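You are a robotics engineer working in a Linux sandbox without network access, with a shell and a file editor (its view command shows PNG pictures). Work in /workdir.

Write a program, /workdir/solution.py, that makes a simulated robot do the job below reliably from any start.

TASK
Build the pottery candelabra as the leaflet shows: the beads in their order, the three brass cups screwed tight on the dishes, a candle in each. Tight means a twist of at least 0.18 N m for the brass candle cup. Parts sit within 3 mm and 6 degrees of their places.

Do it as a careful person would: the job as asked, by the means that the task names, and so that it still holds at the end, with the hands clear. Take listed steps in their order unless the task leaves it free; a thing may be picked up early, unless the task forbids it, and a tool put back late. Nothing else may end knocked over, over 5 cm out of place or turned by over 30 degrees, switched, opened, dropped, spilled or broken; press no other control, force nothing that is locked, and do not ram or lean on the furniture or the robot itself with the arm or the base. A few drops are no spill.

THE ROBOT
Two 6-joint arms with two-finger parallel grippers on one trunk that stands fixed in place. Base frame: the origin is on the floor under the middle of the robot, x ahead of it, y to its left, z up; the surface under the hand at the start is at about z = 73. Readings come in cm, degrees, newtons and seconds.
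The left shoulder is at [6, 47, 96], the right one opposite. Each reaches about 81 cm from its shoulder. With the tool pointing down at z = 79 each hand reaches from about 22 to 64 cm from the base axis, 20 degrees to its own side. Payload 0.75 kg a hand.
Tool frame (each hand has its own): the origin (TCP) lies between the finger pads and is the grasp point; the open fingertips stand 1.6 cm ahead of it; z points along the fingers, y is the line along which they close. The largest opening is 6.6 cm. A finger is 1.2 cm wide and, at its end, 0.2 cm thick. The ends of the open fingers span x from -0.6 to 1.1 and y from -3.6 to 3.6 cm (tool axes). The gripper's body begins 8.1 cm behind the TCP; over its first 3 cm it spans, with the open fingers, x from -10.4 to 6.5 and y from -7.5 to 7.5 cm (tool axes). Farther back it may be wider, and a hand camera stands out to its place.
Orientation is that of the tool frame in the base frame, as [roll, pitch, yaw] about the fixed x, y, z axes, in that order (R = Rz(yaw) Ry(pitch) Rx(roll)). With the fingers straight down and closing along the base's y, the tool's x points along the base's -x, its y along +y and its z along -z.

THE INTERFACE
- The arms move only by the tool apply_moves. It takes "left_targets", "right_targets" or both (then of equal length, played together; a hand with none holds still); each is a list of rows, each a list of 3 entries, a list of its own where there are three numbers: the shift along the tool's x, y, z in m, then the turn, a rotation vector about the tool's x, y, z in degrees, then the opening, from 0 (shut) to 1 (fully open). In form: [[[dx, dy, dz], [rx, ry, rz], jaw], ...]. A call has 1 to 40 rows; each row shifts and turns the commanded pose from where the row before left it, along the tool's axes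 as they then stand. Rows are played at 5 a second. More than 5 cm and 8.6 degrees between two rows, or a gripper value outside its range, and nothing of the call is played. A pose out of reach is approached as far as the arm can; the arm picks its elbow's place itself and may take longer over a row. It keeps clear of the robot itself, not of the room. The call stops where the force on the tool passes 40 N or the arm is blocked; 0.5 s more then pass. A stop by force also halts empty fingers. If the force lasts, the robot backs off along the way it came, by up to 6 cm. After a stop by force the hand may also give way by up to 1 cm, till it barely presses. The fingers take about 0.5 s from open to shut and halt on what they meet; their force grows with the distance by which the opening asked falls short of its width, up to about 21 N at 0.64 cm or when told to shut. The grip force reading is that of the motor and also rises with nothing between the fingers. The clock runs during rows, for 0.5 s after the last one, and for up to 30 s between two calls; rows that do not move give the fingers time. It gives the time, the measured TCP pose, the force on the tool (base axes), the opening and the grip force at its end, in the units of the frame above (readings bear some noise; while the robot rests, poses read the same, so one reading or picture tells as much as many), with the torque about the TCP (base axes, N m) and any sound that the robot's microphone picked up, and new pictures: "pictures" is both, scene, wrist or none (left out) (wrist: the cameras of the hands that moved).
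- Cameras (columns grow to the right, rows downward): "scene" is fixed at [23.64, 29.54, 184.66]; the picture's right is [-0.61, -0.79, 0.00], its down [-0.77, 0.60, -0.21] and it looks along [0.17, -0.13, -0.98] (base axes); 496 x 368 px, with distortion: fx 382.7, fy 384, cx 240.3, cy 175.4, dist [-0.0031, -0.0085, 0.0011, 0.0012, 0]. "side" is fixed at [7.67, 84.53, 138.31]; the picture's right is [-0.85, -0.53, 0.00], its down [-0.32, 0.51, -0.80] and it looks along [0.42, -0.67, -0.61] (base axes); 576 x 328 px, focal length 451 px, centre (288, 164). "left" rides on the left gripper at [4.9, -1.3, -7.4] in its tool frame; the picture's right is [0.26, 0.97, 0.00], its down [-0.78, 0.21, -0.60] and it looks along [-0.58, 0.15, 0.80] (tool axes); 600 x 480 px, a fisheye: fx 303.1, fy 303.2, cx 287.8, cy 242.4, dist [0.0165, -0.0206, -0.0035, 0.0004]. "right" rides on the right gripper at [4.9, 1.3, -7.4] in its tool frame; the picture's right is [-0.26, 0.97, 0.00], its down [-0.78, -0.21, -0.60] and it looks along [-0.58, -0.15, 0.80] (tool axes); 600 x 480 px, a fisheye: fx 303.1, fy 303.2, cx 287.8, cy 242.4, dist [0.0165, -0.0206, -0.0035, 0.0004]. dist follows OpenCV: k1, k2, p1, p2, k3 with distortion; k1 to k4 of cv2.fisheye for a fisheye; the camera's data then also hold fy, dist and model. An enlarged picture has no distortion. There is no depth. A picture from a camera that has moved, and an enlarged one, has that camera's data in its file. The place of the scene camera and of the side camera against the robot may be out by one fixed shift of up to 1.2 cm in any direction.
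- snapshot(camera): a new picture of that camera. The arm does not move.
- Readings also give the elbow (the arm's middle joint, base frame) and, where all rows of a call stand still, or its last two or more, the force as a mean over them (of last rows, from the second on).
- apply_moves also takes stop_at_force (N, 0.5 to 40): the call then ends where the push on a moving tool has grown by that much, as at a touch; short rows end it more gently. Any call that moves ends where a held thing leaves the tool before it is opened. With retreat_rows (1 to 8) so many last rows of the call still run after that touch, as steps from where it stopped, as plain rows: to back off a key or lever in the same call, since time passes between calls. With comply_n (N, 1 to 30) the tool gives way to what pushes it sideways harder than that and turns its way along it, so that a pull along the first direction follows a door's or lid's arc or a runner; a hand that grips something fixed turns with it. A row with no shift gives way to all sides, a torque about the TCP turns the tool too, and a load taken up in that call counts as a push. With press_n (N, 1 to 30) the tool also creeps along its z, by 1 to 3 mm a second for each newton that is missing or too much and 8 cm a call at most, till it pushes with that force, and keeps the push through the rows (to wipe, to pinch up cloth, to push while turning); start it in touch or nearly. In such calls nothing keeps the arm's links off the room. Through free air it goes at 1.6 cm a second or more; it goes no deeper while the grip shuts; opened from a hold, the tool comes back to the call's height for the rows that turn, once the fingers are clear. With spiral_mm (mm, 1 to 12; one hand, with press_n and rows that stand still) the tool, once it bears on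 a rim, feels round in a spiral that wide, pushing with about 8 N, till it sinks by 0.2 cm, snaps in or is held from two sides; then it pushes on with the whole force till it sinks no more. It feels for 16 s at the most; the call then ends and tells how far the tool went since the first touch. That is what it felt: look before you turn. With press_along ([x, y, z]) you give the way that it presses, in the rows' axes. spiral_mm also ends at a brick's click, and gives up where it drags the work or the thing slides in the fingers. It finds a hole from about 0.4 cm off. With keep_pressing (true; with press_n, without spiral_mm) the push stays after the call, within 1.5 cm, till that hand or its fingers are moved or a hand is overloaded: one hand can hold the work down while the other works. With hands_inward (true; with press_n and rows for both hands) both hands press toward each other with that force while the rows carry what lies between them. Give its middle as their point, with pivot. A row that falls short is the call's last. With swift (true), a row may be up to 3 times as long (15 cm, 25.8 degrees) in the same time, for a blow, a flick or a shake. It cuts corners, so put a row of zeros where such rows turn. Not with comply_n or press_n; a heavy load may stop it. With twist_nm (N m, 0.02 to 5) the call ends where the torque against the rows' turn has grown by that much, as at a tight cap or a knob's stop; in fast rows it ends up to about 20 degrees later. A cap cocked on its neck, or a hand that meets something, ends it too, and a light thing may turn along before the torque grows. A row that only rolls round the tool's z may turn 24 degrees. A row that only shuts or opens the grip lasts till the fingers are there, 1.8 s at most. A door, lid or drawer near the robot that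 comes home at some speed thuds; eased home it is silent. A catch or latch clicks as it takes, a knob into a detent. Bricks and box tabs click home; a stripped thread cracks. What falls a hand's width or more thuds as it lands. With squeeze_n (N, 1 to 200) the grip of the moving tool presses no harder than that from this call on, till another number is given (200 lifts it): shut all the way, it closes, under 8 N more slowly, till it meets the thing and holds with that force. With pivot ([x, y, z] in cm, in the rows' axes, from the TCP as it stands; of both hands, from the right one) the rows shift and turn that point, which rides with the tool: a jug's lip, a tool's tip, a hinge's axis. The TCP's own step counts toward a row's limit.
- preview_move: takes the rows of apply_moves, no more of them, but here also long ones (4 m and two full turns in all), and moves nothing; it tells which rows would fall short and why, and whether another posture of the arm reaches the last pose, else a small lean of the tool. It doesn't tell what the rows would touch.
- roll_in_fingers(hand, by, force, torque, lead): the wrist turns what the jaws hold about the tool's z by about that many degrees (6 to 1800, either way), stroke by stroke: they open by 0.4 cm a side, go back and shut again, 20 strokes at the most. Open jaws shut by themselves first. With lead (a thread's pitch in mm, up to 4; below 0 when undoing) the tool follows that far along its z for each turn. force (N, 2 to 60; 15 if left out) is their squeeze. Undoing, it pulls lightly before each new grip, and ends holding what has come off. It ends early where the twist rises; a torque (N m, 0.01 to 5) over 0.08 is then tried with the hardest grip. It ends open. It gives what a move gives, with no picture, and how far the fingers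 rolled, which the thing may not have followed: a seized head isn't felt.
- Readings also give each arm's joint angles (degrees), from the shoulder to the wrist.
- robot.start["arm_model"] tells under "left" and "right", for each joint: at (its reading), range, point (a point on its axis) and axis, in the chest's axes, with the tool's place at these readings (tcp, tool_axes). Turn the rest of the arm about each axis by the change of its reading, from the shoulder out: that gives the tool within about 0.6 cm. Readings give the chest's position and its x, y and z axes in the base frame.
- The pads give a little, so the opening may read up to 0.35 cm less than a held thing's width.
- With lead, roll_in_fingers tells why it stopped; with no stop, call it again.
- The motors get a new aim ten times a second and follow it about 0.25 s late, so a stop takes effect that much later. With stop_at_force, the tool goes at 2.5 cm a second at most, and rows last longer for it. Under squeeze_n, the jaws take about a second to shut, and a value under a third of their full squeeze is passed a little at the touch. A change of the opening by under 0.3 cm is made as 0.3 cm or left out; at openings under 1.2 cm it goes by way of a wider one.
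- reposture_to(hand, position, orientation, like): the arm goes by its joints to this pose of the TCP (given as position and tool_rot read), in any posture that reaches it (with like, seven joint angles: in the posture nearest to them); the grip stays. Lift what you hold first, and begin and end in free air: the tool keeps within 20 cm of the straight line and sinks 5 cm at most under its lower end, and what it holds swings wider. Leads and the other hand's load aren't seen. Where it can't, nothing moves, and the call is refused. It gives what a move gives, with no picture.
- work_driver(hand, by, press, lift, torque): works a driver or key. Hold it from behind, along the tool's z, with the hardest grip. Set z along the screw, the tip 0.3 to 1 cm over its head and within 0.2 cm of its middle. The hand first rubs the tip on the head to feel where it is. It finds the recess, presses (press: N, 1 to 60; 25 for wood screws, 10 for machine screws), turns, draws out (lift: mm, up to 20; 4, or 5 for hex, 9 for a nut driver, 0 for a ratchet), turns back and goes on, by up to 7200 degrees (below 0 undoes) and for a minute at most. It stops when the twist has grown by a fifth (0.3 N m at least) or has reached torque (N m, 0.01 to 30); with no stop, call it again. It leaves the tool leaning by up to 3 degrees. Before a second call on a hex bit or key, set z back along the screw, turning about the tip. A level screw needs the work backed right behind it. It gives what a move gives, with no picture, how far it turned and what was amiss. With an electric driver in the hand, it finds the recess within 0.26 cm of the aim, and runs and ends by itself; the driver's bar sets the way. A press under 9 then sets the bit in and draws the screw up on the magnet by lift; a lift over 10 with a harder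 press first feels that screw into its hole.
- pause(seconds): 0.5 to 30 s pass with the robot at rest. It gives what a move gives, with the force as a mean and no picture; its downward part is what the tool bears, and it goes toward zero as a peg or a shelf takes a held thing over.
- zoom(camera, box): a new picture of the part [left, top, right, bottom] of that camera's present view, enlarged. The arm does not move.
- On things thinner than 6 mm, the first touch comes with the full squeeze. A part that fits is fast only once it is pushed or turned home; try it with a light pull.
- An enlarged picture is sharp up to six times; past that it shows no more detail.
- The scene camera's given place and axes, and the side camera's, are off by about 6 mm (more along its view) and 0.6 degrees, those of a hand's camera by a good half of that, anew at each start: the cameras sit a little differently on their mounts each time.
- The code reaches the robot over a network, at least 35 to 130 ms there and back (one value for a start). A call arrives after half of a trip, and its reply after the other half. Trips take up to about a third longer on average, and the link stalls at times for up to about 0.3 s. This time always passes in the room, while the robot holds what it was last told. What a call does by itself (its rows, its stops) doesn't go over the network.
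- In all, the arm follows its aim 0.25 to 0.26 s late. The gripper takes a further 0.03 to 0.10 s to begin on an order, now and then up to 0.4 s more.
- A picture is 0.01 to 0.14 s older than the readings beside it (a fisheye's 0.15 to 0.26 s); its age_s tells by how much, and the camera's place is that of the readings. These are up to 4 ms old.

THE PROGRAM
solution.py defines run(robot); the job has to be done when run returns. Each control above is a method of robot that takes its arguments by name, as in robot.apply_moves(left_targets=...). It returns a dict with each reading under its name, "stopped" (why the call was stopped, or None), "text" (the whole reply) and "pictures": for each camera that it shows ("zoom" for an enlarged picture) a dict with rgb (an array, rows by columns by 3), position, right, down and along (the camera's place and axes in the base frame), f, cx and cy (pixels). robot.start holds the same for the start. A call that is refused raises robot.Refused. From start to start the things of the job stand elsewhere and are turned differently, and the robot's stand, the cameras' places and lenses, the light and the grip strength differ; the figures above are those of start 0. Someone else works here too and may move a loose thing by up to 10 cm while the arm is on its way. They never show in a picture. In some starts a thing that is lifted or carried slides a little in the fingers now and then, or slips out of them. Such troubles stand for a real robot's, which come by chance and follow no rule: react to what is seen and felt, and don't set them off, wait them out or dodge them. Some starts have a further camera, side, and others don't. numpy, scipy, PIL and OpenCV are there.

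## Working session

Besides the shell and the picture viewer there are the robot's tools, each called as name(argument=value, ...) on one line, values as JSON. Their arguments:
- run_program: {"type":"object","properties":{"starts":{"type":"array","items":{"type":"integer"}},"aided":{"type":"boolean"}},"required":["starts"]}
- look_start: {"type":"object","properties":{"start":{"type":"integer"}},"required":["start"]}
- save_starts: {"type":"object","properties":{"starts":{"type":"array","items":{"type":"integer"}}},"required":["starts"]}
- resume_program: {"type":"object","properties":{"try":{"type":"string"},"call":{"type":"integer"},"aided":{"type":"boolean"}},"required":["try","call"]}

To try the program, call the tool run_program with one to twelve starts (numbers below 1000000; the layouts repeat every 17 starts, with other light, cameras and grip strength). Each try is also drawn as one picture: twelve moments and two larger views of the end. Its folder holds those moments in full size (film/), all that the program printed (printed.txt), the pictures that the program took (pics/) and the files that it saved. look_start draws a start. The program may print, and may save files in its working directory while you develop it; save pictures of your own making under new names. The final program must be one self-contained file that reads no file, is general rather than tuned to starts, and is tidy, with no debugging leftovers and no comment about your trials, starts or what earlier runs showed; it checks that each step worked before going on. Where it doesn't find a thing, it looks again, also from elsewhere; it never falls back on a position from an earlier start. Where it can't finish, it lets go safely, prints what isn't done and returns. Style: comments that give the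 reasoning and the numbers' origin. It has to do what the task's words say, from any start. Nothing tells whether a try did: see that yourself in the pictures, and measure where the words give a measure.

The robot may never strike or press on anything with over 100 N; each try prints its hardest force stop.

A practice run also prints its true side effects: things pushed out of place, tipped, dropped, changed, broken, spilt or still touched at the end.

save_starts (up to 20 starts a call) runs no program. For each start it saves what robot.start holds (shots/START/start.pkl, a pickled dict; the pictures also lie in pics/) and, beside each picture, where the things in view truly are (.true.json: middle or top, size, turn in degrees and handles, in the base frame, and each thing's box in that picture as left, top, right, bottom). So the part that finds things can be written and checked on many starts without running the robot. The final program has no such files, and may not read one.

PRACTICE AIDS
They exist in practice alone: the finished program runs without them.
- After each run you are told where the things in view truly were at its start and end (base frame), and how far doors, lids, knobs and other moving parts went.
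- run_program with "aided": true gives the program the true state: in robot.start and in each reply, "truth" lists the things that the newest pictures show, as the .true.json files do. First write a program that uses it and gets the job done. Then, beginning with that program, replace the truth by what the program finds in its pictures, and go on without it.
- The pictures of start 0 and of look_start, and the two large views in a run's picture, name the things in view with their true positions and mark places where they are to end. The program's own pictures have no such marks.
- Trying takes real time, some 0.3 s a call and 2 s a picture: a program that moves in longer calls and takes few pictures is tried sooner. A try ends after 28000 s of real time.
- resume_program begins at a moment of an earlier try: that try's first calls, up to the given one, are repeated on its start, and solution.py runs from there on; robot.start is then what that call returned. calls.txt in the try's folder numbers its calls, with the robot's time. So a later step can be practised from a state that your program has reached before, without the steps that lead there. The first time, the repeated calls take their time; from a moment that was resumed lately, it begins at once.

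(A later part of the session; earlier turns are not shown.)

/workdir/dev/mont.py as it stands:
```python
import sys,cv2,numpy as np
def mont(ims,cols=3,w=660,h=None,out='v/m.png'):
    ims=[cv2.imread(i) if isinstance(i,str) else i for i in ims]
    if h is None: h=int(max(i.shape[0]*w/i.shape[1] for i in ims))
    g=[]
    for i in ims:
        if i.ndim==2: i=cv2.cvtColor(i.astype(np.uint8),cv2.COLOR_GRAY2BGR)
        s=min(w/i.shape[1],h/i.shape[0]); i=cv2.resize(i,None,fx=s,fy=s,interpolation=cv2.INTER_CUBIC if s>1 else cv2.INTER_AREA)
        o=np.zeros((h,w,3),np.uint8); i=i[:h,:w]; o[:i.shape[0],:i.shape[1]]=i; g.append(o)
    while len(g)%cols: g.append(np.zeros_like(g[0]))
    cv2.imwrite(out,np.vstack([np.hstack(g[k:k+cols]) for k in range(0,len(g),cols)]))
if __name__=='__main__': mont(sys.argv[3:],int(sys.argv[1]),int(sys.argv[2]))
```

View /workdir/v/m.png

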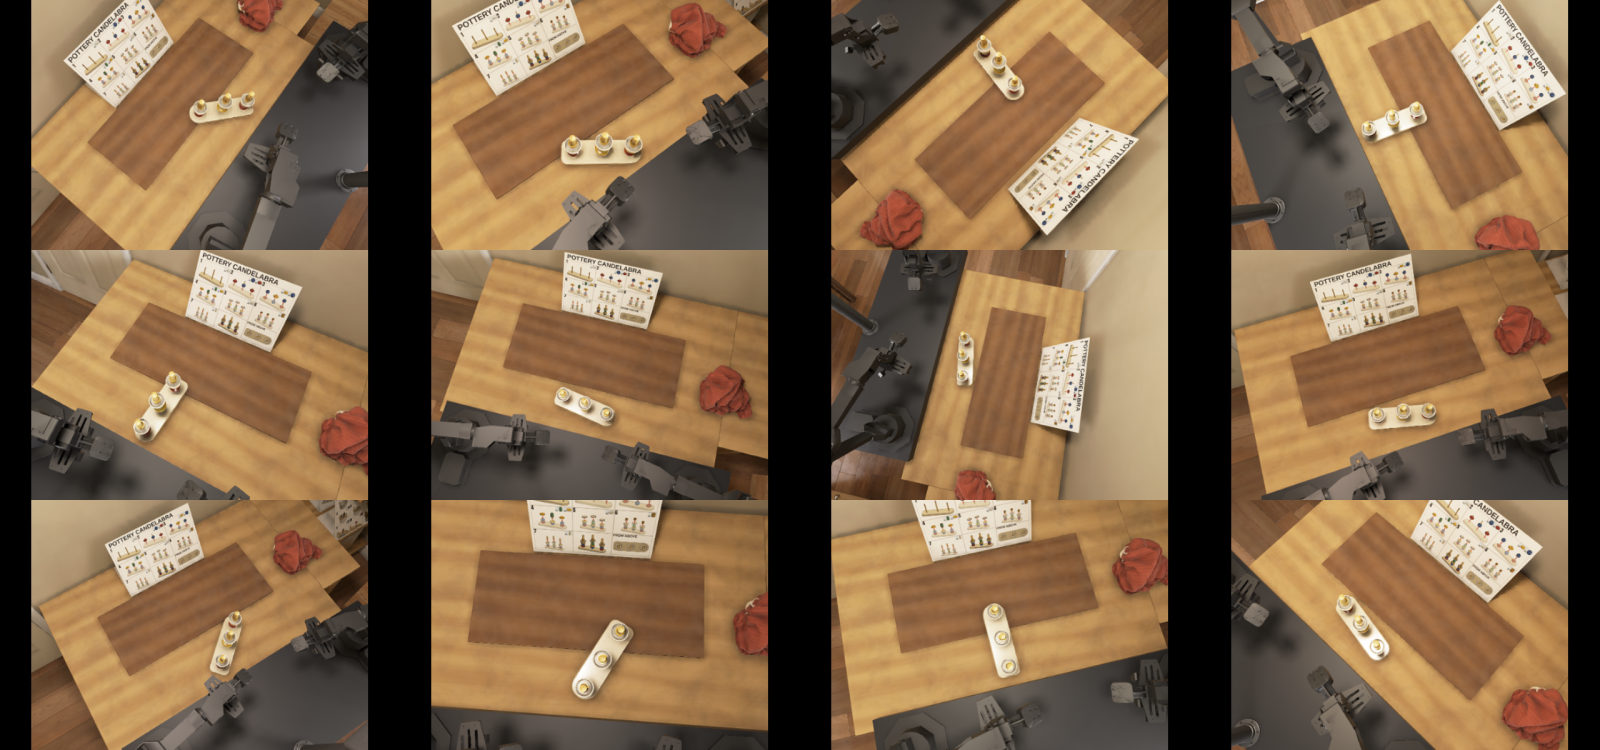

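```bash
cd /workdir && awk '$2>=700 && $2<=1010' runs/036_start6812/calls.txt | awk '{printf "%s:%s:%s  ", $1,$2,$4} END {print ""}' | fold -w 220; ls runs/036_start6812/pics/*.png | awk -F/ '{print $4}' | awk -F_ '$1>=430 && $1<=640' | tr '\n' ' '
```

```text
391:700.7:apply_moves  392:703.2:apply_moves  393:704.0:apply_moves  394:704.7:apply_moves  395:705.6:apply_moves  396:706.9:apply_moves  397:707.7:apply_moves  398:713.1:apply_moves  399:714.9:apply_moves  400:717.8:app
ly_moves  401:718.8:apply_moves  402:720.0:apply_moves  403:720.8:apply_moves  404:722.2:apply_moves  405:723.0:apply_moves  406:728.4:apply_moves  407:729.7:apply_moves  408:732.9:apply_moves  409:733.9:apply_moves  410
:735.0:apply_moves  411:736.4:apply_moves  412:737.2:apply_moves  413:744.9:apply_moves  414:745.6:apply_moves  415:746.4:apply_moves  416:747.2:apply_moves  417:748.0:apply_moves  418:748.8:apply_moves  419:749.5:apply_
moves  420:750.7:apply_moves  421:753.3:apply_moves  422:755.5:apply_moves  423:756.3:reposture_to  424:760.3:apply_moves  425:761.1:reposture_to  426:765.2:apply_moves  427:769.8:apply_moves  428:776.3:apply_moves  429:
782.2:apply_moves  430:788.2:apply_moves  431:792.7:apply_moves  432:793.6:apply_moves  433:794.3:apply_moves  434:795.1:apply_moves  435:796.5:apply_moves  436:797.9:apply_moves  437:801.9:apply_moves  438:802.6:repostu
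re_to  439:802.7:zoom  440:802.8:zoom  441:802.9:zoom  442:802.9:zoom  443:803.0:zoom  444:803.1:zoom  445:803.2:zoom  446:803.2:zoom  447:803.3:zoom  448:811.8:apply_moves  449:817.9:apply_moves  450:822.7:apply_moves  
451:823.6:apply_moves  452:824.4:apply_moves  453:825.2:apply_moves  454:826.6:apply_moves  455:828.3:apply_moves  456:830.6:apply_moves  457:832.5:apply_moves  458:833.2:apply_moves  459:834.4:apply_moves  460:836.6:app
ly_moves  461:840.3:apply_moves  462:845.0:apply_moves  463:845.8:apply_moves  464:846.8:apply_moves  465:847.6:apply_moves  466:849.0:apply_moves  467:851.0:apply_moves  468:856.2:apply_moves  469:858.1:apply_moves  470
:859.2:apply_moves  471:860.0:apply_moves  472:860.8:apply_moves  473:861.6:apply_moves  474:862.4:apply_moves  475:863.1:apply_moves  476:863.9:apply_moves  477:864.7:apply_moves  478:871.7:apply_moves  479:873.1:apply_
moves  480:876.0:apply_moves  481:877.0:apply_moves  482:879.8:apply_moves  483:880.6:apply_moves  484:881.4:apply_moves  485:882.1:apply_moves  486:883.5:apply_moves  487:884.3:apply_moves  488:889.6:apply_moves  489:89
1.0:apply_moves  490:894.0:apply_moves  491:895.0:apply_moves  492:896.2:apply_moves  493:897.6:apply_moves  494:898.4:apply_moves  495:905.8:apply_moves  496:907.3:apply_moves  497:910.2:apply_moves  498:911.2:apply_mov
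es  499:912.4:apply_moves  500:913.8:apply_moves  501:914.6:apply_moves  502:920.2:apply_moves  503:921.0:apply_moves  504:921.8:apply_moves  505:922.6:apply_moves  506:923.4:apply_moves  507:924.1:apply_moves  508:925.0
:apply_moves  509:926.4:apply_moves  510:929.0:apply_moves  511:931.9:apply_moves  512:932.6:reposture_to  513:937.4:apply_moves  514:946.1:apply_moves  515:952.4:apply_moves  516:953.2:reposture_to  517:953.2:zoom  518:
953.3:zoom  519:953.4:zoom  520:953.5:zoom  521:953.6:zoom  522:953.7:zoom  523:953.7:zoom  524:953.8:zoom  525:953.9:zoom  526:962.3:apply_moves  527:970.6:apply_moves  528:977.6:apply_moves  529:978.4:reposture_to  530
:978.5:zoom  531:978.6:zoom  532:978.6:zoom  533:978.7:zoom  534:978.8:zoom  535:978.9:zoom  536:978.9:zoom  537:979.0:zoom  538:979.1:zoom  539:988.2:apply_moves  540:997.5:apply_moves  541:1002.3:apply_moves  542:1003.
2:apply_moves  543:1004.0:apply_moves  544:1004.7:apply_moves  545:1006.1:apply_moves  546:1008.1:apply_moves  
437_left.png 447_left.png 456_left.png 468_left.png 473_right.png 474_right.png 475_right.png 477_right.png 478_right.png 479_right.png 487_zoom.png 488_zoom.png 489_zoom.png 490_zoom.png 491_zoom.png 492_zoom.png 493_zoom.png 494_zoom.png 495_zoom.png 496_right.png 497_right.png 499_right.png 504_right.png 505_right.png 510_right.png 511_right.png 516_right.png 517_right.png 518_right.png 531_right.png 541_right.png 549_right.png 561_right.png 564_right.png 565_right.png 568_zoom.png 569_zoom.png 570_zoom.png 571_zoom.png 572_zoom.png 573_zoom.png 574_zoom.png 575_zoom.png 576_zoom.png 577_right.png 579_right.png 582_zoom.png 583_zoom.png 584_zoom.png 585_zoom.png 586_zoom.png 587_zoom.png 588_zoom.png 589_zoom.png 590_zoom.png 591_right.png 592_right.png 593_right.png 598_right.png 599_right.png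 605_right.png 606_right.png 611_right.png 612_right.png 613_right.png 624_right.png 632_right.png 640_right.png 
```

```bash
cd /workdir && sed -n 1480,2112p solution.py
```

```text
        p = middle - (R @ ahead[..., None])[..., 0]
        cost = self.room.cost(arm, p, R, FULL_OPENING, [(0, 0), (-2, 0)])
        cost += 0.3 * more + 0.5 * distance
        return Plan(cost.min(), arm, None, p[cost.argmin()], R[cost.argmin()])

    def viewpoint(self, point, turn_away):
        """A pose from which a hand's camera sees a point from 16 cm, from a side that varies."""
        plans = []
        for arm, lean in product(self.arms, (30, 50)):
            ahead = Thing('ball', np.array([0.3, 0, 8.0]), leaning(0, lean).T, 1.0)
            wanted = about(2, arm.bearing(point) + (0, 50, -50, 20)[turn_away % 4])[:, 0]
            plans.append(self.pose(arm, ahead, point, UP, FULL_OPENING, [(0, 0), (0, -2)], (),
                                   lambda p, R: -5 * unit(R[:, :, 2] * [1, 1, 0]) @ wanted))
            plans[-1].cost += 3 * arm.parked + 0.3 * lean
        return cheapest(plans)


# -------------------------------------------------------------------------------------- the job

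# The leaflet's steps 2 to 7: what goes on the first outer rod, the middle one and the other.
LEAFLET = (('diamond', 'ball', 'diamond'), ('ball', 'disc', 'ball'), ('disc', 'barrel', 'disc'),
           ('dish',) * 3, ('cup',) * 3, ('candle',) * 3)
# Leans and rolls from which an arm first sights the base; together they move every joint.
CALIBRATION = ((0, 0), (5, 70), (30, 20), (5, -70), (20, -20))
# The tilts of its axis at which a part may come to rest, on the flat or on the mat's edge.
TILTS = {'diamond': (0, 25, 50, 90), 'ball': (0, 45, 90), 'barrel': (0, 90), 'disc': (0, 22),
         'dish': (0, 22, 180), 'cup': (0, 90, 180), 'candle': (0, 90)}
PLATE_SHOWS = 0.35                   # a bare plate scores 0.85, and 0.5 under full stacks
STROKE = 140                         # the last joint turns a cup from minus to plus this angle
SEATED = 0.15                        # N m; a cup that runs freely takes under 0.1
TIGHT = 0.18                         # N m, as the task asks
FIRM = 1.4 * TIGHT                   # what is aimed at, where the grip allows it
WRIST_FRICTION = 0.03                # N m that the last joint reads when it turns in free air


def rests(kind, tilts, step):
    """Orientations of a part with its axis at these tilts, about `step` apart round the upright."""
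    for tilt in tilts:
        span = 180 if tilt == 90 and kind in BEADS else 360
        count = int(span * np.sin(np.radians(tilt)) / step) + 1
        yield from about(2, np.arange(count) * span / count) @ about(1, tilt)


class Job:
    def __init__(self, robot):
        self.robot = robot
        self.arms = [Arm(robot, side) for side in ('left', 'right')]
        self.plan = Planner(self.arms)
        self.base = self.room = None
        self.surveyed = None         # the base's place in the last survey, if it showed there
        self.sighted = False         # whether a hand has seen the base since then
        self.offsets = []            # where the hands found things, less where the survey saw them
        self.drags = 0
        self.doubted = set()         # the rods whose dish has to be looked for again
        self.unsure = True           # whether the table has to be surveyed before going on

    # ---- getting about

    def bring(self, arm, p, R, picture=True):
        arm.parked = False
        if not arm.aim_known:
            if arm.pose[0][2] < 95:                        # a jump begins and ends in free air
                arm.move(arm.pose[0] + 4 * UP, free=False)
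            arm.jump(arm.q)
        arm.glide(self.room.route(arm, p, R), picture=picture)

    def bring_to_look(self, plan):
        self.bring(plan.arm, plan.p - LOOK[0] * plan.R[:, 2] + LOOK[1] * UP, plan.R)

    def look_from(self, plan):
        """Bring a hand to a viewpoint, and return its arm."""
        if not plan.possible:
            raise Trouble('no hand can get a view of it')
        self.use(plan.arm)
        self.bring(plan.arm, plan.p, plan.R)
        return plan.arm

    def withdraw(self, arm, picture=False):
        """Draw the open fingers off a part, first along themselves."""
        p, R = arm.pose
        near, far = (p - 2.5 * R[:, 2], R), (p - LOOK[0] * R[:, 2] + LOOK[1] * UP, R)
        arm.glide(np.vstack([arm.line(arm.pose, near), arm.line(near, far)]), 1.5, picture=picture)

    def park(self, arm):
        """Fold an arm back over the robot's stand, clear of the work and of the scene camera."""
        if not arm.parked:
            p = np.array([11.0, -20.0 * arm.sign, 103.0])
            R = leaning(arm.bearing(p), 0)
            if self.room:
                self.bring(arm, p, R, picture=False)
            arm.jump(arm.inverse(p, R))
            arm.parked = True

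    def use(self, arm):
        """Make ready to work with this arm.  Tells whether it had to look at the base first."""
        self.park(self.arms[1 - self.arms.index(arm)])
        views = CALIBRATION[:0 if self.sighted else 1] if arm.calibrated else CALIBRATION
        for lean, roll in views:
            plan = self.plan.overview(arm, lean, roll)
            if plan.possible:
                arm.jaw = 1.0
                self.bring(arm, plan.p, plan.R)
                picture = arm.picture()
                if not arm.camera_known:
                    arm.find_camera([picture, self.robot.start['pictures'][arm.side]])
                self.base.sight(arm, arm.view(picture))
        if not self.sighted and self.surveyed is not None and not any(self.base.stacks):
            self.align(self.base.p - self.surveyed)        # the survey places a bare plate best
        arm.calibrated = self.sighted = True
        return bool(views)

    # ---- looking

    def survey(self):
        """Find the base and the loose parts from overhead."""
        for arm in self.arms:
            self.park(arm)
        survey, base = Survey(overhead_tiles(self.robot)), self.base
        shift = self.room.shift if self.room else np.zeros(3)
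        score, p, R = survey.find_base()
        shows = score > PLATE_SHOWS
        if base is None:
            p, R = (p, R) if shows else self.seek_base(survey.regions)
            base = self.base = Base(self.arms, p, R)
        else:
            # Where the stacks hide too much of the plate, a hand will look where it last stood.
            p, R = (p, R) if shows else (base.p - shift, base.R)
            R = R @ about(2, 180 * (R[:, 0] @ base.R[:, 0] < 0))
            if norm((p + shift - base.p)[:2]) > 2 or angle(R[:, 0], base.R[:, 0]) > 6:
                base.p, base.R = p + shift, R
            base.loosen([1.5, 1.5, 0.5, 3.0, 3.0, 3.0])
        self.room = self.plan.room = Room(survey, survey.find_things(base.model(), p, R), base)
        self.room.slide(shift)
        self.surveyed, self.sighted, self.unsure = p if shows else None, False, False

    def align(self, offset):
        """Move all that the survey saw to where the hands mostly find it, given one more offset."""
        self.offsets.append(offset)
        self.room.slide(np.median(self.offsets, axis=0) - self.room.shift)

    def loose(self, kind):
        """The loose parts of this kind that a hand may reach: 78 cm from a shoulder at most."""
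        return [thing for thing in self.room.things
                if thing.kind == kind and self.plan.distances(thing.p).min() < 78]

    def any_promising(self, kind):
        return any(self.plan.failures_at(thing) < 2 for thing in self.loose(kind))

    def hand_surveys(self, regions):
        """Surveys from the hands' cameras, which see behind what hides things from overhead."""
        for side, bearing in ((0, -60), (1, 60), (0, -15), (1, 15), (0, 20), (1, -20)):
            arm = self.arms[side]
            p, R = arm.shoulder + about(2, bearing) @ [34, 0, 5], leaning(bearing, 0)
            if self.room:
                self.use(arm)
                arm.jaw = 1.0
                self.bring(arm, p, R)
            else:                    # nothing is mapped yet, but this is 28 cm over the table
                self.park(self.arms[1 - side])
                arm.parked = False
                arm.jump(arm.inverse(p, R))
                arm.follow([], picture=True, free=False)
            try:
                yield Survey([arm.view()], regions)
            except Trouble:          # too little of the table shows from here
                continue

    def seek_base(self, regions):
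        """The base's pose from whichever of the hands' views shows it best."""
        score, p, R = max((survey.find_base() for survey in self.hand_surveys(regions)),
                          key=lambda found: found[0], default=(0, None, None))
        if score <= PLATE_SHOWS:
            raise Trouble('the base does not show')
        return p, R

    def look_around(self, kind):
        """Look for a part of this kind from several places, until one turns up."""
        base, room = self.base, self.room
        for survey in self.hand_surveys(room.regions):
            survey.count_as_ground(base.model()[:1], base.p, base.R)
            things = survey.find_things(base.model()[1:], base.p, base.R)
            found = [thing for thing in things if thing.kind == kind and thing.score > 0.5]
            room.things = found + [thing for thing in room.things
                                   if all(norm(thing.p - new.p) > 3 for new in found)]
            if self.any_promising(kind):
                return

    def locate(self, thing, view):
        """Find a loose part near its surveyed place, in whichever way it rests.

        Its true height follows from what it stands on.  Returns how much higher the arm sees
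        it, which far from the base can be a centimetre either way.
        """
        base, model, fits = self.base, alone(thing.shape), []
        floors = self.room.floor(thing.p + 2 * CIRCLE)     # near the mat's edge it may be either
        if off_plate((thing.p - base.p) @ base.R) < 0:
            floors = [base.p[2]]
        view.cover(base.model()[1:], base.p, base.R)

        def attempt(place, p, R):
            weight = belief([2, 2, 0.3], 4 if abs(R[2, 2]) > 0.999 else 12)
            fit = Fit(view, model, (place, R), weight, (8, 5, 3, 2, 1.5, 1.5), (p, R))
            # The less usual rests need better proof.
            usual = 1 if R[2, 2] > 0.999 else 0.95 if R[2, 2] > -0.5 else 0.85
            fits.append((usual * fit.merit(), fit))
        heights = np.arange(min(floors) - 0.7, max(floors) + 1.0, 0.7)
        for height, R in product(heights, rests(thing.kind, TILTS[thing.kind], 28)):
            p = np.r_[thing.p[:2], height + resting_height(thing.shape, R[:, 2])]
            for place in search(view, model, p, R, 80):
                ray = place - view.eye
                attempt(view.eye + ray * np.clip((p - view.eye)[2] / ray[2], 0.8, 1.2), p, R)
        fit = max(fits, key=lambda pair: pair[0])[1]
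        if thing.kind == 'ball':     # only its small hole shows its axis, so the search is finer
            for R in rests('ball', range(18, 91, 18), 18):
                attempt(fit.p, fit.p, R)
            fit = max(fits, key=lambda pair: pair[0])[1]
        if fit.plain_share()[0] < 0.53 or fit.length < 7:  # a part that is there gives over 0.6
            raise Trouble(f'the {thing.kind} is not where it was seen')
        if thing.score < 1:
            self.align(self.room.shift + fit.p - thing.p)
        foot = fit.p[2] - resting_height(thing.shape, fit.R[:, 2])
        error = foot - np.clip(foot, min(floors), max(floors))
        thing.p, thing.R, thing.score = fit.p - error * UP, fit.R, 1.0
        return error

    def look_in_hand(self, arm):
        """See how the held part sits in the fingers.  Returns the view, with the part masked."""
        held, (p, R), view = arm.held, arm.pose, arm.view()
        if arm.opening < 2 * held.shape.radius - 0.8:
            arm.held = None
            raise Trouble(f'the {held.kind} has slipped out')
        # The fingers centre it between them, but it may slide on the pads and swing about them.
        model, (p0, R0) = alone(held.shape), (p + R @ (held.p * [1, 0, 1]), R @ held.R)
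        weight, reaches = belief([0.4, 0.05, 0.4], [4, 8, 4], R), (10, 8, 5, 3, 2, 1.5, 1.5)
        fit = Fit(view, model, (p0, R0), weight, reaches, step=0.1)
        if fit.score < 0.7:
            tilts = [turn(R @ (x, y, 0)) @ R0 for x, y in
                     ((0, 0), (0, 14), (0, -14), (0, 30), (0, -30), (10, 0), (-10, 0))]
            other = max((Fit(view, model, (place, tilted), weight, reaches[1:], (p0, tilted), 0.1)
                         for tilted in tilts for place in search(view, model, p0, tilted, 40)),
                        key=Fit.merit)
            if other.merit() > 1.06 * fit.merit():
                fit = other
        if fit.score < 0.4:
            raise Trouble(f'the {held.kind} does not show in the fingers')
        held.p, held.R = R.T @ (fit.p - p), R.T @ fit.R
        view.cover(model, fit.p, fit.R)
        return view

    def fit_top(self, view, index, p, R):
        """Fit the top part of a stack, with the base seen at this pose.

        A part that is there scores over 0.5, and one that is missing under 0.45.
        """
        kind, axis = self.base.stacks[index][-1], R[:, 2]
        p, weight = p + R @ self.base.top(index), belief([0.08, 0.08, 0.5], 3, R)
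        fit = best(Fit(view, alone(MOUNTED[kind]), (p + up * axis, R), weight,
                       (6, 4, 3, 2, 1.5, 1.5), (p, R), 0.1) for up in (0, 0.45, 1.0))
        return fit, (fit.p - p) @ axis, axis

    def look_at_top(self, arm, index):
        """Returns the fit of a stack's top part, its height over its seat, and the rod's axis."""
        base, view = self.base, arm.view()
        clear = view.mask.copy()
        view.cover(alone(SHAPES[base.stacks[index][-1]]), base.p + base.R @ base.top(index), base.R,
                   grow=10)
        seen = base.sight(arm, view)
        view.mask = clear
        return self.fit_top(view, index, *seen)

    # ---- handling

    def close_on(self, arm, width, name):
        arm.grip(0)
        if not -0.6 < arm.opening - width < 0.3:           # the pads give by up to 0.35 cm
            arm.grip(width + 1.5)
            raise Trouble(f'the fingers did not get hold of the {name}')

    def fetch(self, things, index):
        """Pick up the handiest of these things, and return the arm that holds it."""
        looked = None
        for _ in range(9):
            plan = self.plan.grasp(things, index, looked)
            blocker = index is not None and plan.tightness > 10 and self.plan.blocker(things, index)
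            if blocker:
                self.set_down(self.fetch([blocker], None))
                looked = None
                continue
            if not plan.possible:
                # One at the very end of the reach may be a little nearer than the survey has it.
                unseen = [thing for thing in things if thing.score < 1]
                if not unseen:
< truncated lines 293-330 >
...@ about(0, 180 * upside_down), 1.0)
        arm.move(p + 4 * UP, picture=True)
        self.look_in_hand(arm)
        self.plan.failures.pop()
        return arm

    def set_down(self, arm, index=None, shift=None):
        """Put the held part on a free spot."""
        plan, held = self.plan.set_down(arm, index, shift), arm.held
        if not plan.possible:
            raise Trouble(f'there is no place to put the {held.kind} down')
        point, axis = plan.p + plan.R @ held.p, plan.R @ held.R[:, 2]
        self.bring(arm, plan.p + 3 * UP, plan.R)
        self.look_in_hand(arm)
        R = swing(plan.R @ held.R[:, 2], axis) @ plan.R
        # The floor's height is known to some 0.3 cm; the soft joints take up the excess.
        arm.move(point - R @ held.p - 0.3 * UP, R, pace=0.6, free=False)
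        p, R = arm.pose
        arm.release(open_for(held.kind, 0.8))
        self.room.things.append(Thing(held.kind, p + R @ held.p, R @ held.R, 1.0))
        self.unsure |= 45 < angle(axis, UP) < 85           # it falls over to one side
        self.withdraw(arm)

    def drag(self, plan, shift):
        """Pull the base along the table by its middle rod: it is too heavy to lift."""
        arm, base = plan.arm, self.base
        arm.jaw = 3.0 / FULL_OPENING
        self.bring_to_look(plan)
        p, _ = base.sight(arm, arm.view())
        goal = plan.p + p - base.p
        arm.move(goal - 2.5 * plan.R[:, 2], plan.R)
        arm.move(goal, plan.R, pace=1, free=False)
        self.close_on(arm, 2 * ROD_RADIUS, 'middle rod')
        # The hand sinks with the plate as that comes off the mat.
        under = base.p + np.mgrid[-13:14:2, -4:5, 0:1].reshape(3, -1).T @ about(2, base.yaw).T
        way = np.outer(np.linspace(0, 1, 30), shift)
        way[:, 2] = self.room.floor(under + way[:, None]).mean(1) - self.room.floor(under).mean()
        p, R = arm.pose
        self.unsure, self.drags = True, self.drags + 1
        arm.glide(arm.inverse(p + way, np.broadcast_to(R, (30, 3, 3))), 0.8, free=False)
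        # Against the plate's friction the soft joints trail by up to 4 cm, so the aim goes on
        # ahead.  The plate then comes in jerks of some 2 cm, so half of that is near enough.
        goal = ahead = p + way[-1]
        for _ in range(7):
            left = (goal - arm.pose[0]) * [1, 1, 0]
            path, ahead = arm.line((ahead, R), (ahead + unit(left), R)), ahead + unit(left)
            if (left @ unit(shift) < 1.1 or arm.spare(ahead, R) < 0
                    or self.room.stand_gap(arm, path).min() < 0):
                break
            arm.glide(path, 0.8, free=False)
        base.p = base.p + arm.pose[0] - p
        arm.release(3.0)
        self.withdraw(arm)

    def present(self, arm, index):
        """Hold a part just over its place.  Returns the base's pose as the hand then sees it,
        or None if that can't be done with this grip."""
        base, held = self.base, arm.held
        middle = np.array([ROD_X[index], 0, base.mouth(index, held.kind) + held.shape.half])
        for allowed in (3, 4, 5, 6):                       # in poor light the fit scatters by 3
            plan, planned = self.plan.mount(arm, held, index), held.R[:, 2]
            if not plan.possible:
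                return None
            R = self.wound_back(arm, plan.p, plan.R) if held.kind == 'cup' else plan.R
            seen = base.p, base.R
            for height, go in ((HOVER, partial(self.bring, arm)),
                               (1.3, partial(arm.move, pace=1, picture=True)),
                               (0.9, partial(arm.move, pace=1))):
                R = swing(R @ held.R[:, 2], seen[1][:, 2]) @ R
                go(seen[0] + seen[1] @ (middle + height * UP) - R @ held.p, R)
                if height < 1:
                    return seen
                view = self.look_in_hand(arm)
                seen = base.sight(arm, view)
                # A dish sits just under the rod's tip, so it alone can have been knocked off.
                if (held.kind == 'cup' and index not in self.doubted
                        and self.fit_top(view, index, *seen)[0].score < 0.45):
                    self.doubted.add(index)
                    raise Trouble('the dish does not show under the cup')
                if angle(planned, held.R[:, 2]) > allowed:  # it has swung in the fingers
                    break
        raise Trouble(f'the {held.kind} does not stay put in the fingers')

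    def mount(self, arm, index):
        """Put the held part on its rod, or a candle into its cup, and let go of it.

        Returns False, with the part still in the hand, if it has to be gripped another way.
        """
        base, held = self.base, arm.held
        kind, half = held.kind, held.shape.half
        try:
            for _ in range(3):
                seen = self.present(arm, index)
                if not seen:
                    return False
                axis, foot = seen[1][:, 2], held.p - half * held.R[:, 2]
                mouth = seen[0] + seen[1] @ [ROD_X[index], 0, base.mouth(index, kind)]
                # The chamfers end 0.22 cm down; a cup goes 0.4 cm before its thread bears.
                entered = arm.thread(foot, mouth, axis, 0.31 if kind == 'cup' else 0.5)
                base.loosen([0.3, 0.3, 0.03, 0.2, 0.2, 1.5])
                if entered:
                    break
                arm.move(arm.pose[0] + 2 * axis, pace=1)
            else:
                raise Trouble(f'the {kind} does not go on')
            # A cup is pressed onto its thread and a candle home; the others drop the last 0.2 cm.
            seat = base.seat(index, kind) - half - base.mouth(index, kind)
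            end = {'cup': -0.65, 'candle': seat - 0.45}.get(kind, seat + 0.2)
            left = arm.miss(foot, mouth) @ axis + end
            arm.move(arm.pose[0] + left * axis, pace=0.8, free=False)
            if kind == 'cup':
                self.stroke(arm)
            else:
                arm.release(open_for(kind, 0.6))
                self.withdraw(arm, picture=True)
            return True
        finally:
            # One that has slipped out over the rod may be in its place all the same.
            if arm.held is None and norm((arm.pose[0] - base.rods()[index])[:2]) < 9:
                base.stacks[index].append(kind)

    # ---- the cups

    @staticmethod
    def wound_back(arm, p, R):
        """The tool's axes with the last joint turned back to the beginning of a stroke."""
        return arm.forward(np.r_[arm.inverse(p, R)[:5], -STROKE * arm.sign])[1]

    def stroke(self, arm, seated=False):
        """Turn the held cup on by one stroke and let go.  Returns the twist that it reached."""
        if not seated:               # a stop by torque comes late and then turns the cup back a bit
            twist = arm.roll(STROKE - arm.sign * arm.q[5], 12, twist_nm=0.12)
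            seated = arm.reply['stopped'] or twist > SEATED
        # At its seat it is turned on in small steps.  The fingers slip on it from 0.2 to 0.35 N m
        # and would walk off it in a long slide, hence no more than 40 degrees.
        twists, reached = [], 0.0
        while (seated and reached < FIRM and len(twists) < 16
               and arm.sign * arm.q[5] < HIGHEST[5] - 3):
            twists.append(arm.roll(2.5, 3))
            if len(twists) >= 3:     # one reading scatters by 0.035 N m
                reached = max(reached, np.mean(twists[-3:]) - WRIST_FRICTION)
        # The fingers open under load: to take the strain off first might twist the cup back.
        arm.held = None
        arm.grip(open_for('cup', 0.5))
        return reached

    def tighten(self, index):
        """Screw down the cup that sits on a rod, stroke by stroke, until it is tight.

        Returns False if the cup does not show between the fingers.
        """
        base, held = self.base, gripped('cup', 0)
        stack = base.stacks[index]
        stack.pop()
        plans = [self.plan.mount(arm, held, index) for arm in self.arms]
        stack.append('cup')
        plan = min(plans, key=lambda plan: plan.cost + 100 * plan.arm.parked)
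        arm = plan.arm
        if not plan.possible:
            raise Trouble('no hand can get at the cup from above')
        if norm(arm.pose[0] - plan.p) > 2:
            self.use(arm)
            arm.jaw = open_for('cup', 1.0) / FULL_OPENING
            p = base.p + base.R @ (base.top(index) + 5 * UP)
            self.bring(arm, p, self.wound_back(arm, p, plan.R), picture=False)
        twist, firmest = 0.0, [0.0, 0.0]
        for _ in range(10):
            arm.roll(-STROKE - arm.sign * arm.q[5], 24)
            arm.follow([], picture=True, free=False)
            fit, _, axis = self.look_at_top(arm, index)
            if fit.score < 0.45:
                self.withdraw(arm, picture=True)
                return False
            R = swing(arm.pose[1][:, 2], -axis) @ arm.pose[1]
            arm.move(fit.p - R @ held.p, R, pace=0.8)
            arm.settle(held.p, fit.p, axis, 0.07)
            self.close_on(arm, 2 * held.shape.radius, 'cup')
            arm.move(arm.pose[0] - 0.1 * axis, pace=1, free=False)
            twist = self.stroke(arm, twist > SEATED)
            firmest = sorted(firmest + [twist])[-2:]
            base.loosen([0.1, 0.1, 0.02, 0.1, 0.1, 2.0])
            # A twist that is only just enough has to be reached with two grips, to rule out noise.
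            if firmest[1] >= FIRM or firmest[0] > TIGHT + 0.02:
                print(f'The cup on rod {index + 1} has taken a twist of {firmest[1]:.2f} N m.')
                self.withdraw(arm, picture=True)
                return True
        raise Trouble('the cup does not come tight')

    # ---- the steps; each tells whether it is done, and is repeated until it is

    def place_base(self):
        """Bring the base to where it stands firm and every rod can be reached from above."""
        if not self.sighted:
            self.use(min(self.arms, key=lambda arm: norm(arm.shoulder - self.base.p)))
        near = self.plan.distances(self.base.rods()).min(0).max() < UPRIGHT_REACH + 1.5
        # It turns as it is pulled, and may end up on the mat's edge after all.
        if near and self.drags >= (1 if angle(self.base.R[:, 2], UP) < 1.5 else 2):
            return True
        shift, in_way, plan = self.plan.drag()
        if near and (norm(shift) < 2 or not plan.possible):
            return True
        if not plan.possible:
            raise Trouble('no hand can pull it to a better place')
        if in_way:
            self.set_down(self.fetch(in_way[:1], None), shift=shift)
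        elif not self.use(plan.arm):
            self.drag(plan, shift)
        return False

    def add(self, index, level):
        """Do one of the leaflet's steps on one rod."""
        kind, stack = LEAFLET[level][index], self.base.stacks[index]
        recheck = kind == 'cup' and len(stack) == level and index in self.doubted
        if (recheck or len(stack) < level) and not self.add(index, level - 1):
            return False
        if len(stack) == level:
            if not self.any_promising(kind):
                self.look_around(kind)
            arm = self.fetch(self.loose(kind), index)
            if not self.mount(arm, index):
                self.set_down(arm, index)
                return False
        done = kind != 'cup' or self.tighten(index)
        if not self.sits(index):
            stack.pop()
            raise Trouble(f'the {kind} is not on its rod')
        return done

    def sits(self, index):
        """Whether the top part of a stack is really there, seen from other sides if need be."""
        base = self.base
        kind = base.stacks[index][-1]
        point = base.p + base.R @ base.top(index)
        arms = [arm for arm in self.arms if not arm.parked and norm(arm.pose[0] - point) < 12]
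        scores = []
        for attempt in range(5):
            if attempt or not arms:
                arms = [self.look_from(self.plan.viewpoint(point, attempt))]
            try:
                fit, high, _ = self.look_at_top(arms[0], index)
            except Trouble:                                # too little of the base showed
                continue
            if fit.score > 0.5:
                if high > 0.45:      # 0.3 cm is allowed, and the fit scatters by 0.15
                    print(f'The {kind} on rod {index + 1} seems to sit {high:.1f} cm high.')
                return True
            scores.append(fit.score)
        if len(scores) < 3:
            raise Trouble('the base is not where it was expected')
        return np.median(scores) > 0.44                    # in glare a white dish shows no better

    def recover(self):
        """After trouble: put down what is held, get the hands clear and look at the table anew."""
        for arm in self.arms:
            if arm.held:
                arm.grip(0)
            if arm.held and arm.opening > 2 * arm.held.shape.radius - 0.8:
                self.set_down(arm)
            elif not arm.parked and arm.jaw < 0.1:
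                arm.release(max(arm.opening + 1, 3))
        self.survey()

    def insist(self, task, step, *arguments):
        """Repeat a step until it is done, recovering from trouble in between."""
        self.plan.variety, self.plan.failures, reason = 0.0, [], 'it takes too many moves'
        for _ in range(12):
            try:
                if self.unsure:
                    self.recover()
                if step(*arguments):
                    return
            except (Trouble, self.robot.Refused) as trouble:
                print(f'Trouble while trying to {task}: {trouble}.')
                self.unsure, reason = True, trouble
                self.plan.variety += 1.5
        raise Trouble(f'could not {task}: {reason}')

    def finish(self):
        """Let go safely and take the hands away."""
        for arm in self.arms:
            for _ in range(3):
                try:
                    if arm.held:
                        self.set_down(arm)
                    if arm.jaw < 0.1:
                        arm.release(arm.opening + 1.5)
                    self.park(arm)
                except (Trouble, self.robot.Refused) as trouble:
                    print(f'The {arm.side} hand was held up: {trouble}.')


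def run(robot):
    job = Job(robot)
    try:
        job.insist('bring the base within reach', job.place_base)
        for level, kinds in enumerate(LEAFLET):
            for index in (0, 2, 1):
                job.insist(f'put a {kinds[index]} on rod {index + 1}', job.add, index, level)
        for index in (0, 2):         # the hands have passed these since they were last seen
            job.insist(f'keep the candle on rod {index + 1}', job.add, index, len(LEAFLET) - 1)
        print('The candelabra is built.')
    except Trouble as trouble:
        print(f'Not finished: {trouble}.  The steps after that are not done either.')
    job.finish()
```

```bash
cd /workdir && P=runs/036_start6812/pics; python dev/mont.py 4 400 $P/473_right.png $P/474_right.png $P/475_right.png $P/477_right.png $P/478_right.png $P/479_right.png $P/496_right.png $P/497_right.png $P/564_right.png $P/565_right.png $P/577_right.png $P/579_right.png $P/591_right.png $P/592_right.png $P/593_right.png $P/598_right.png
```

```text
(no output)
```

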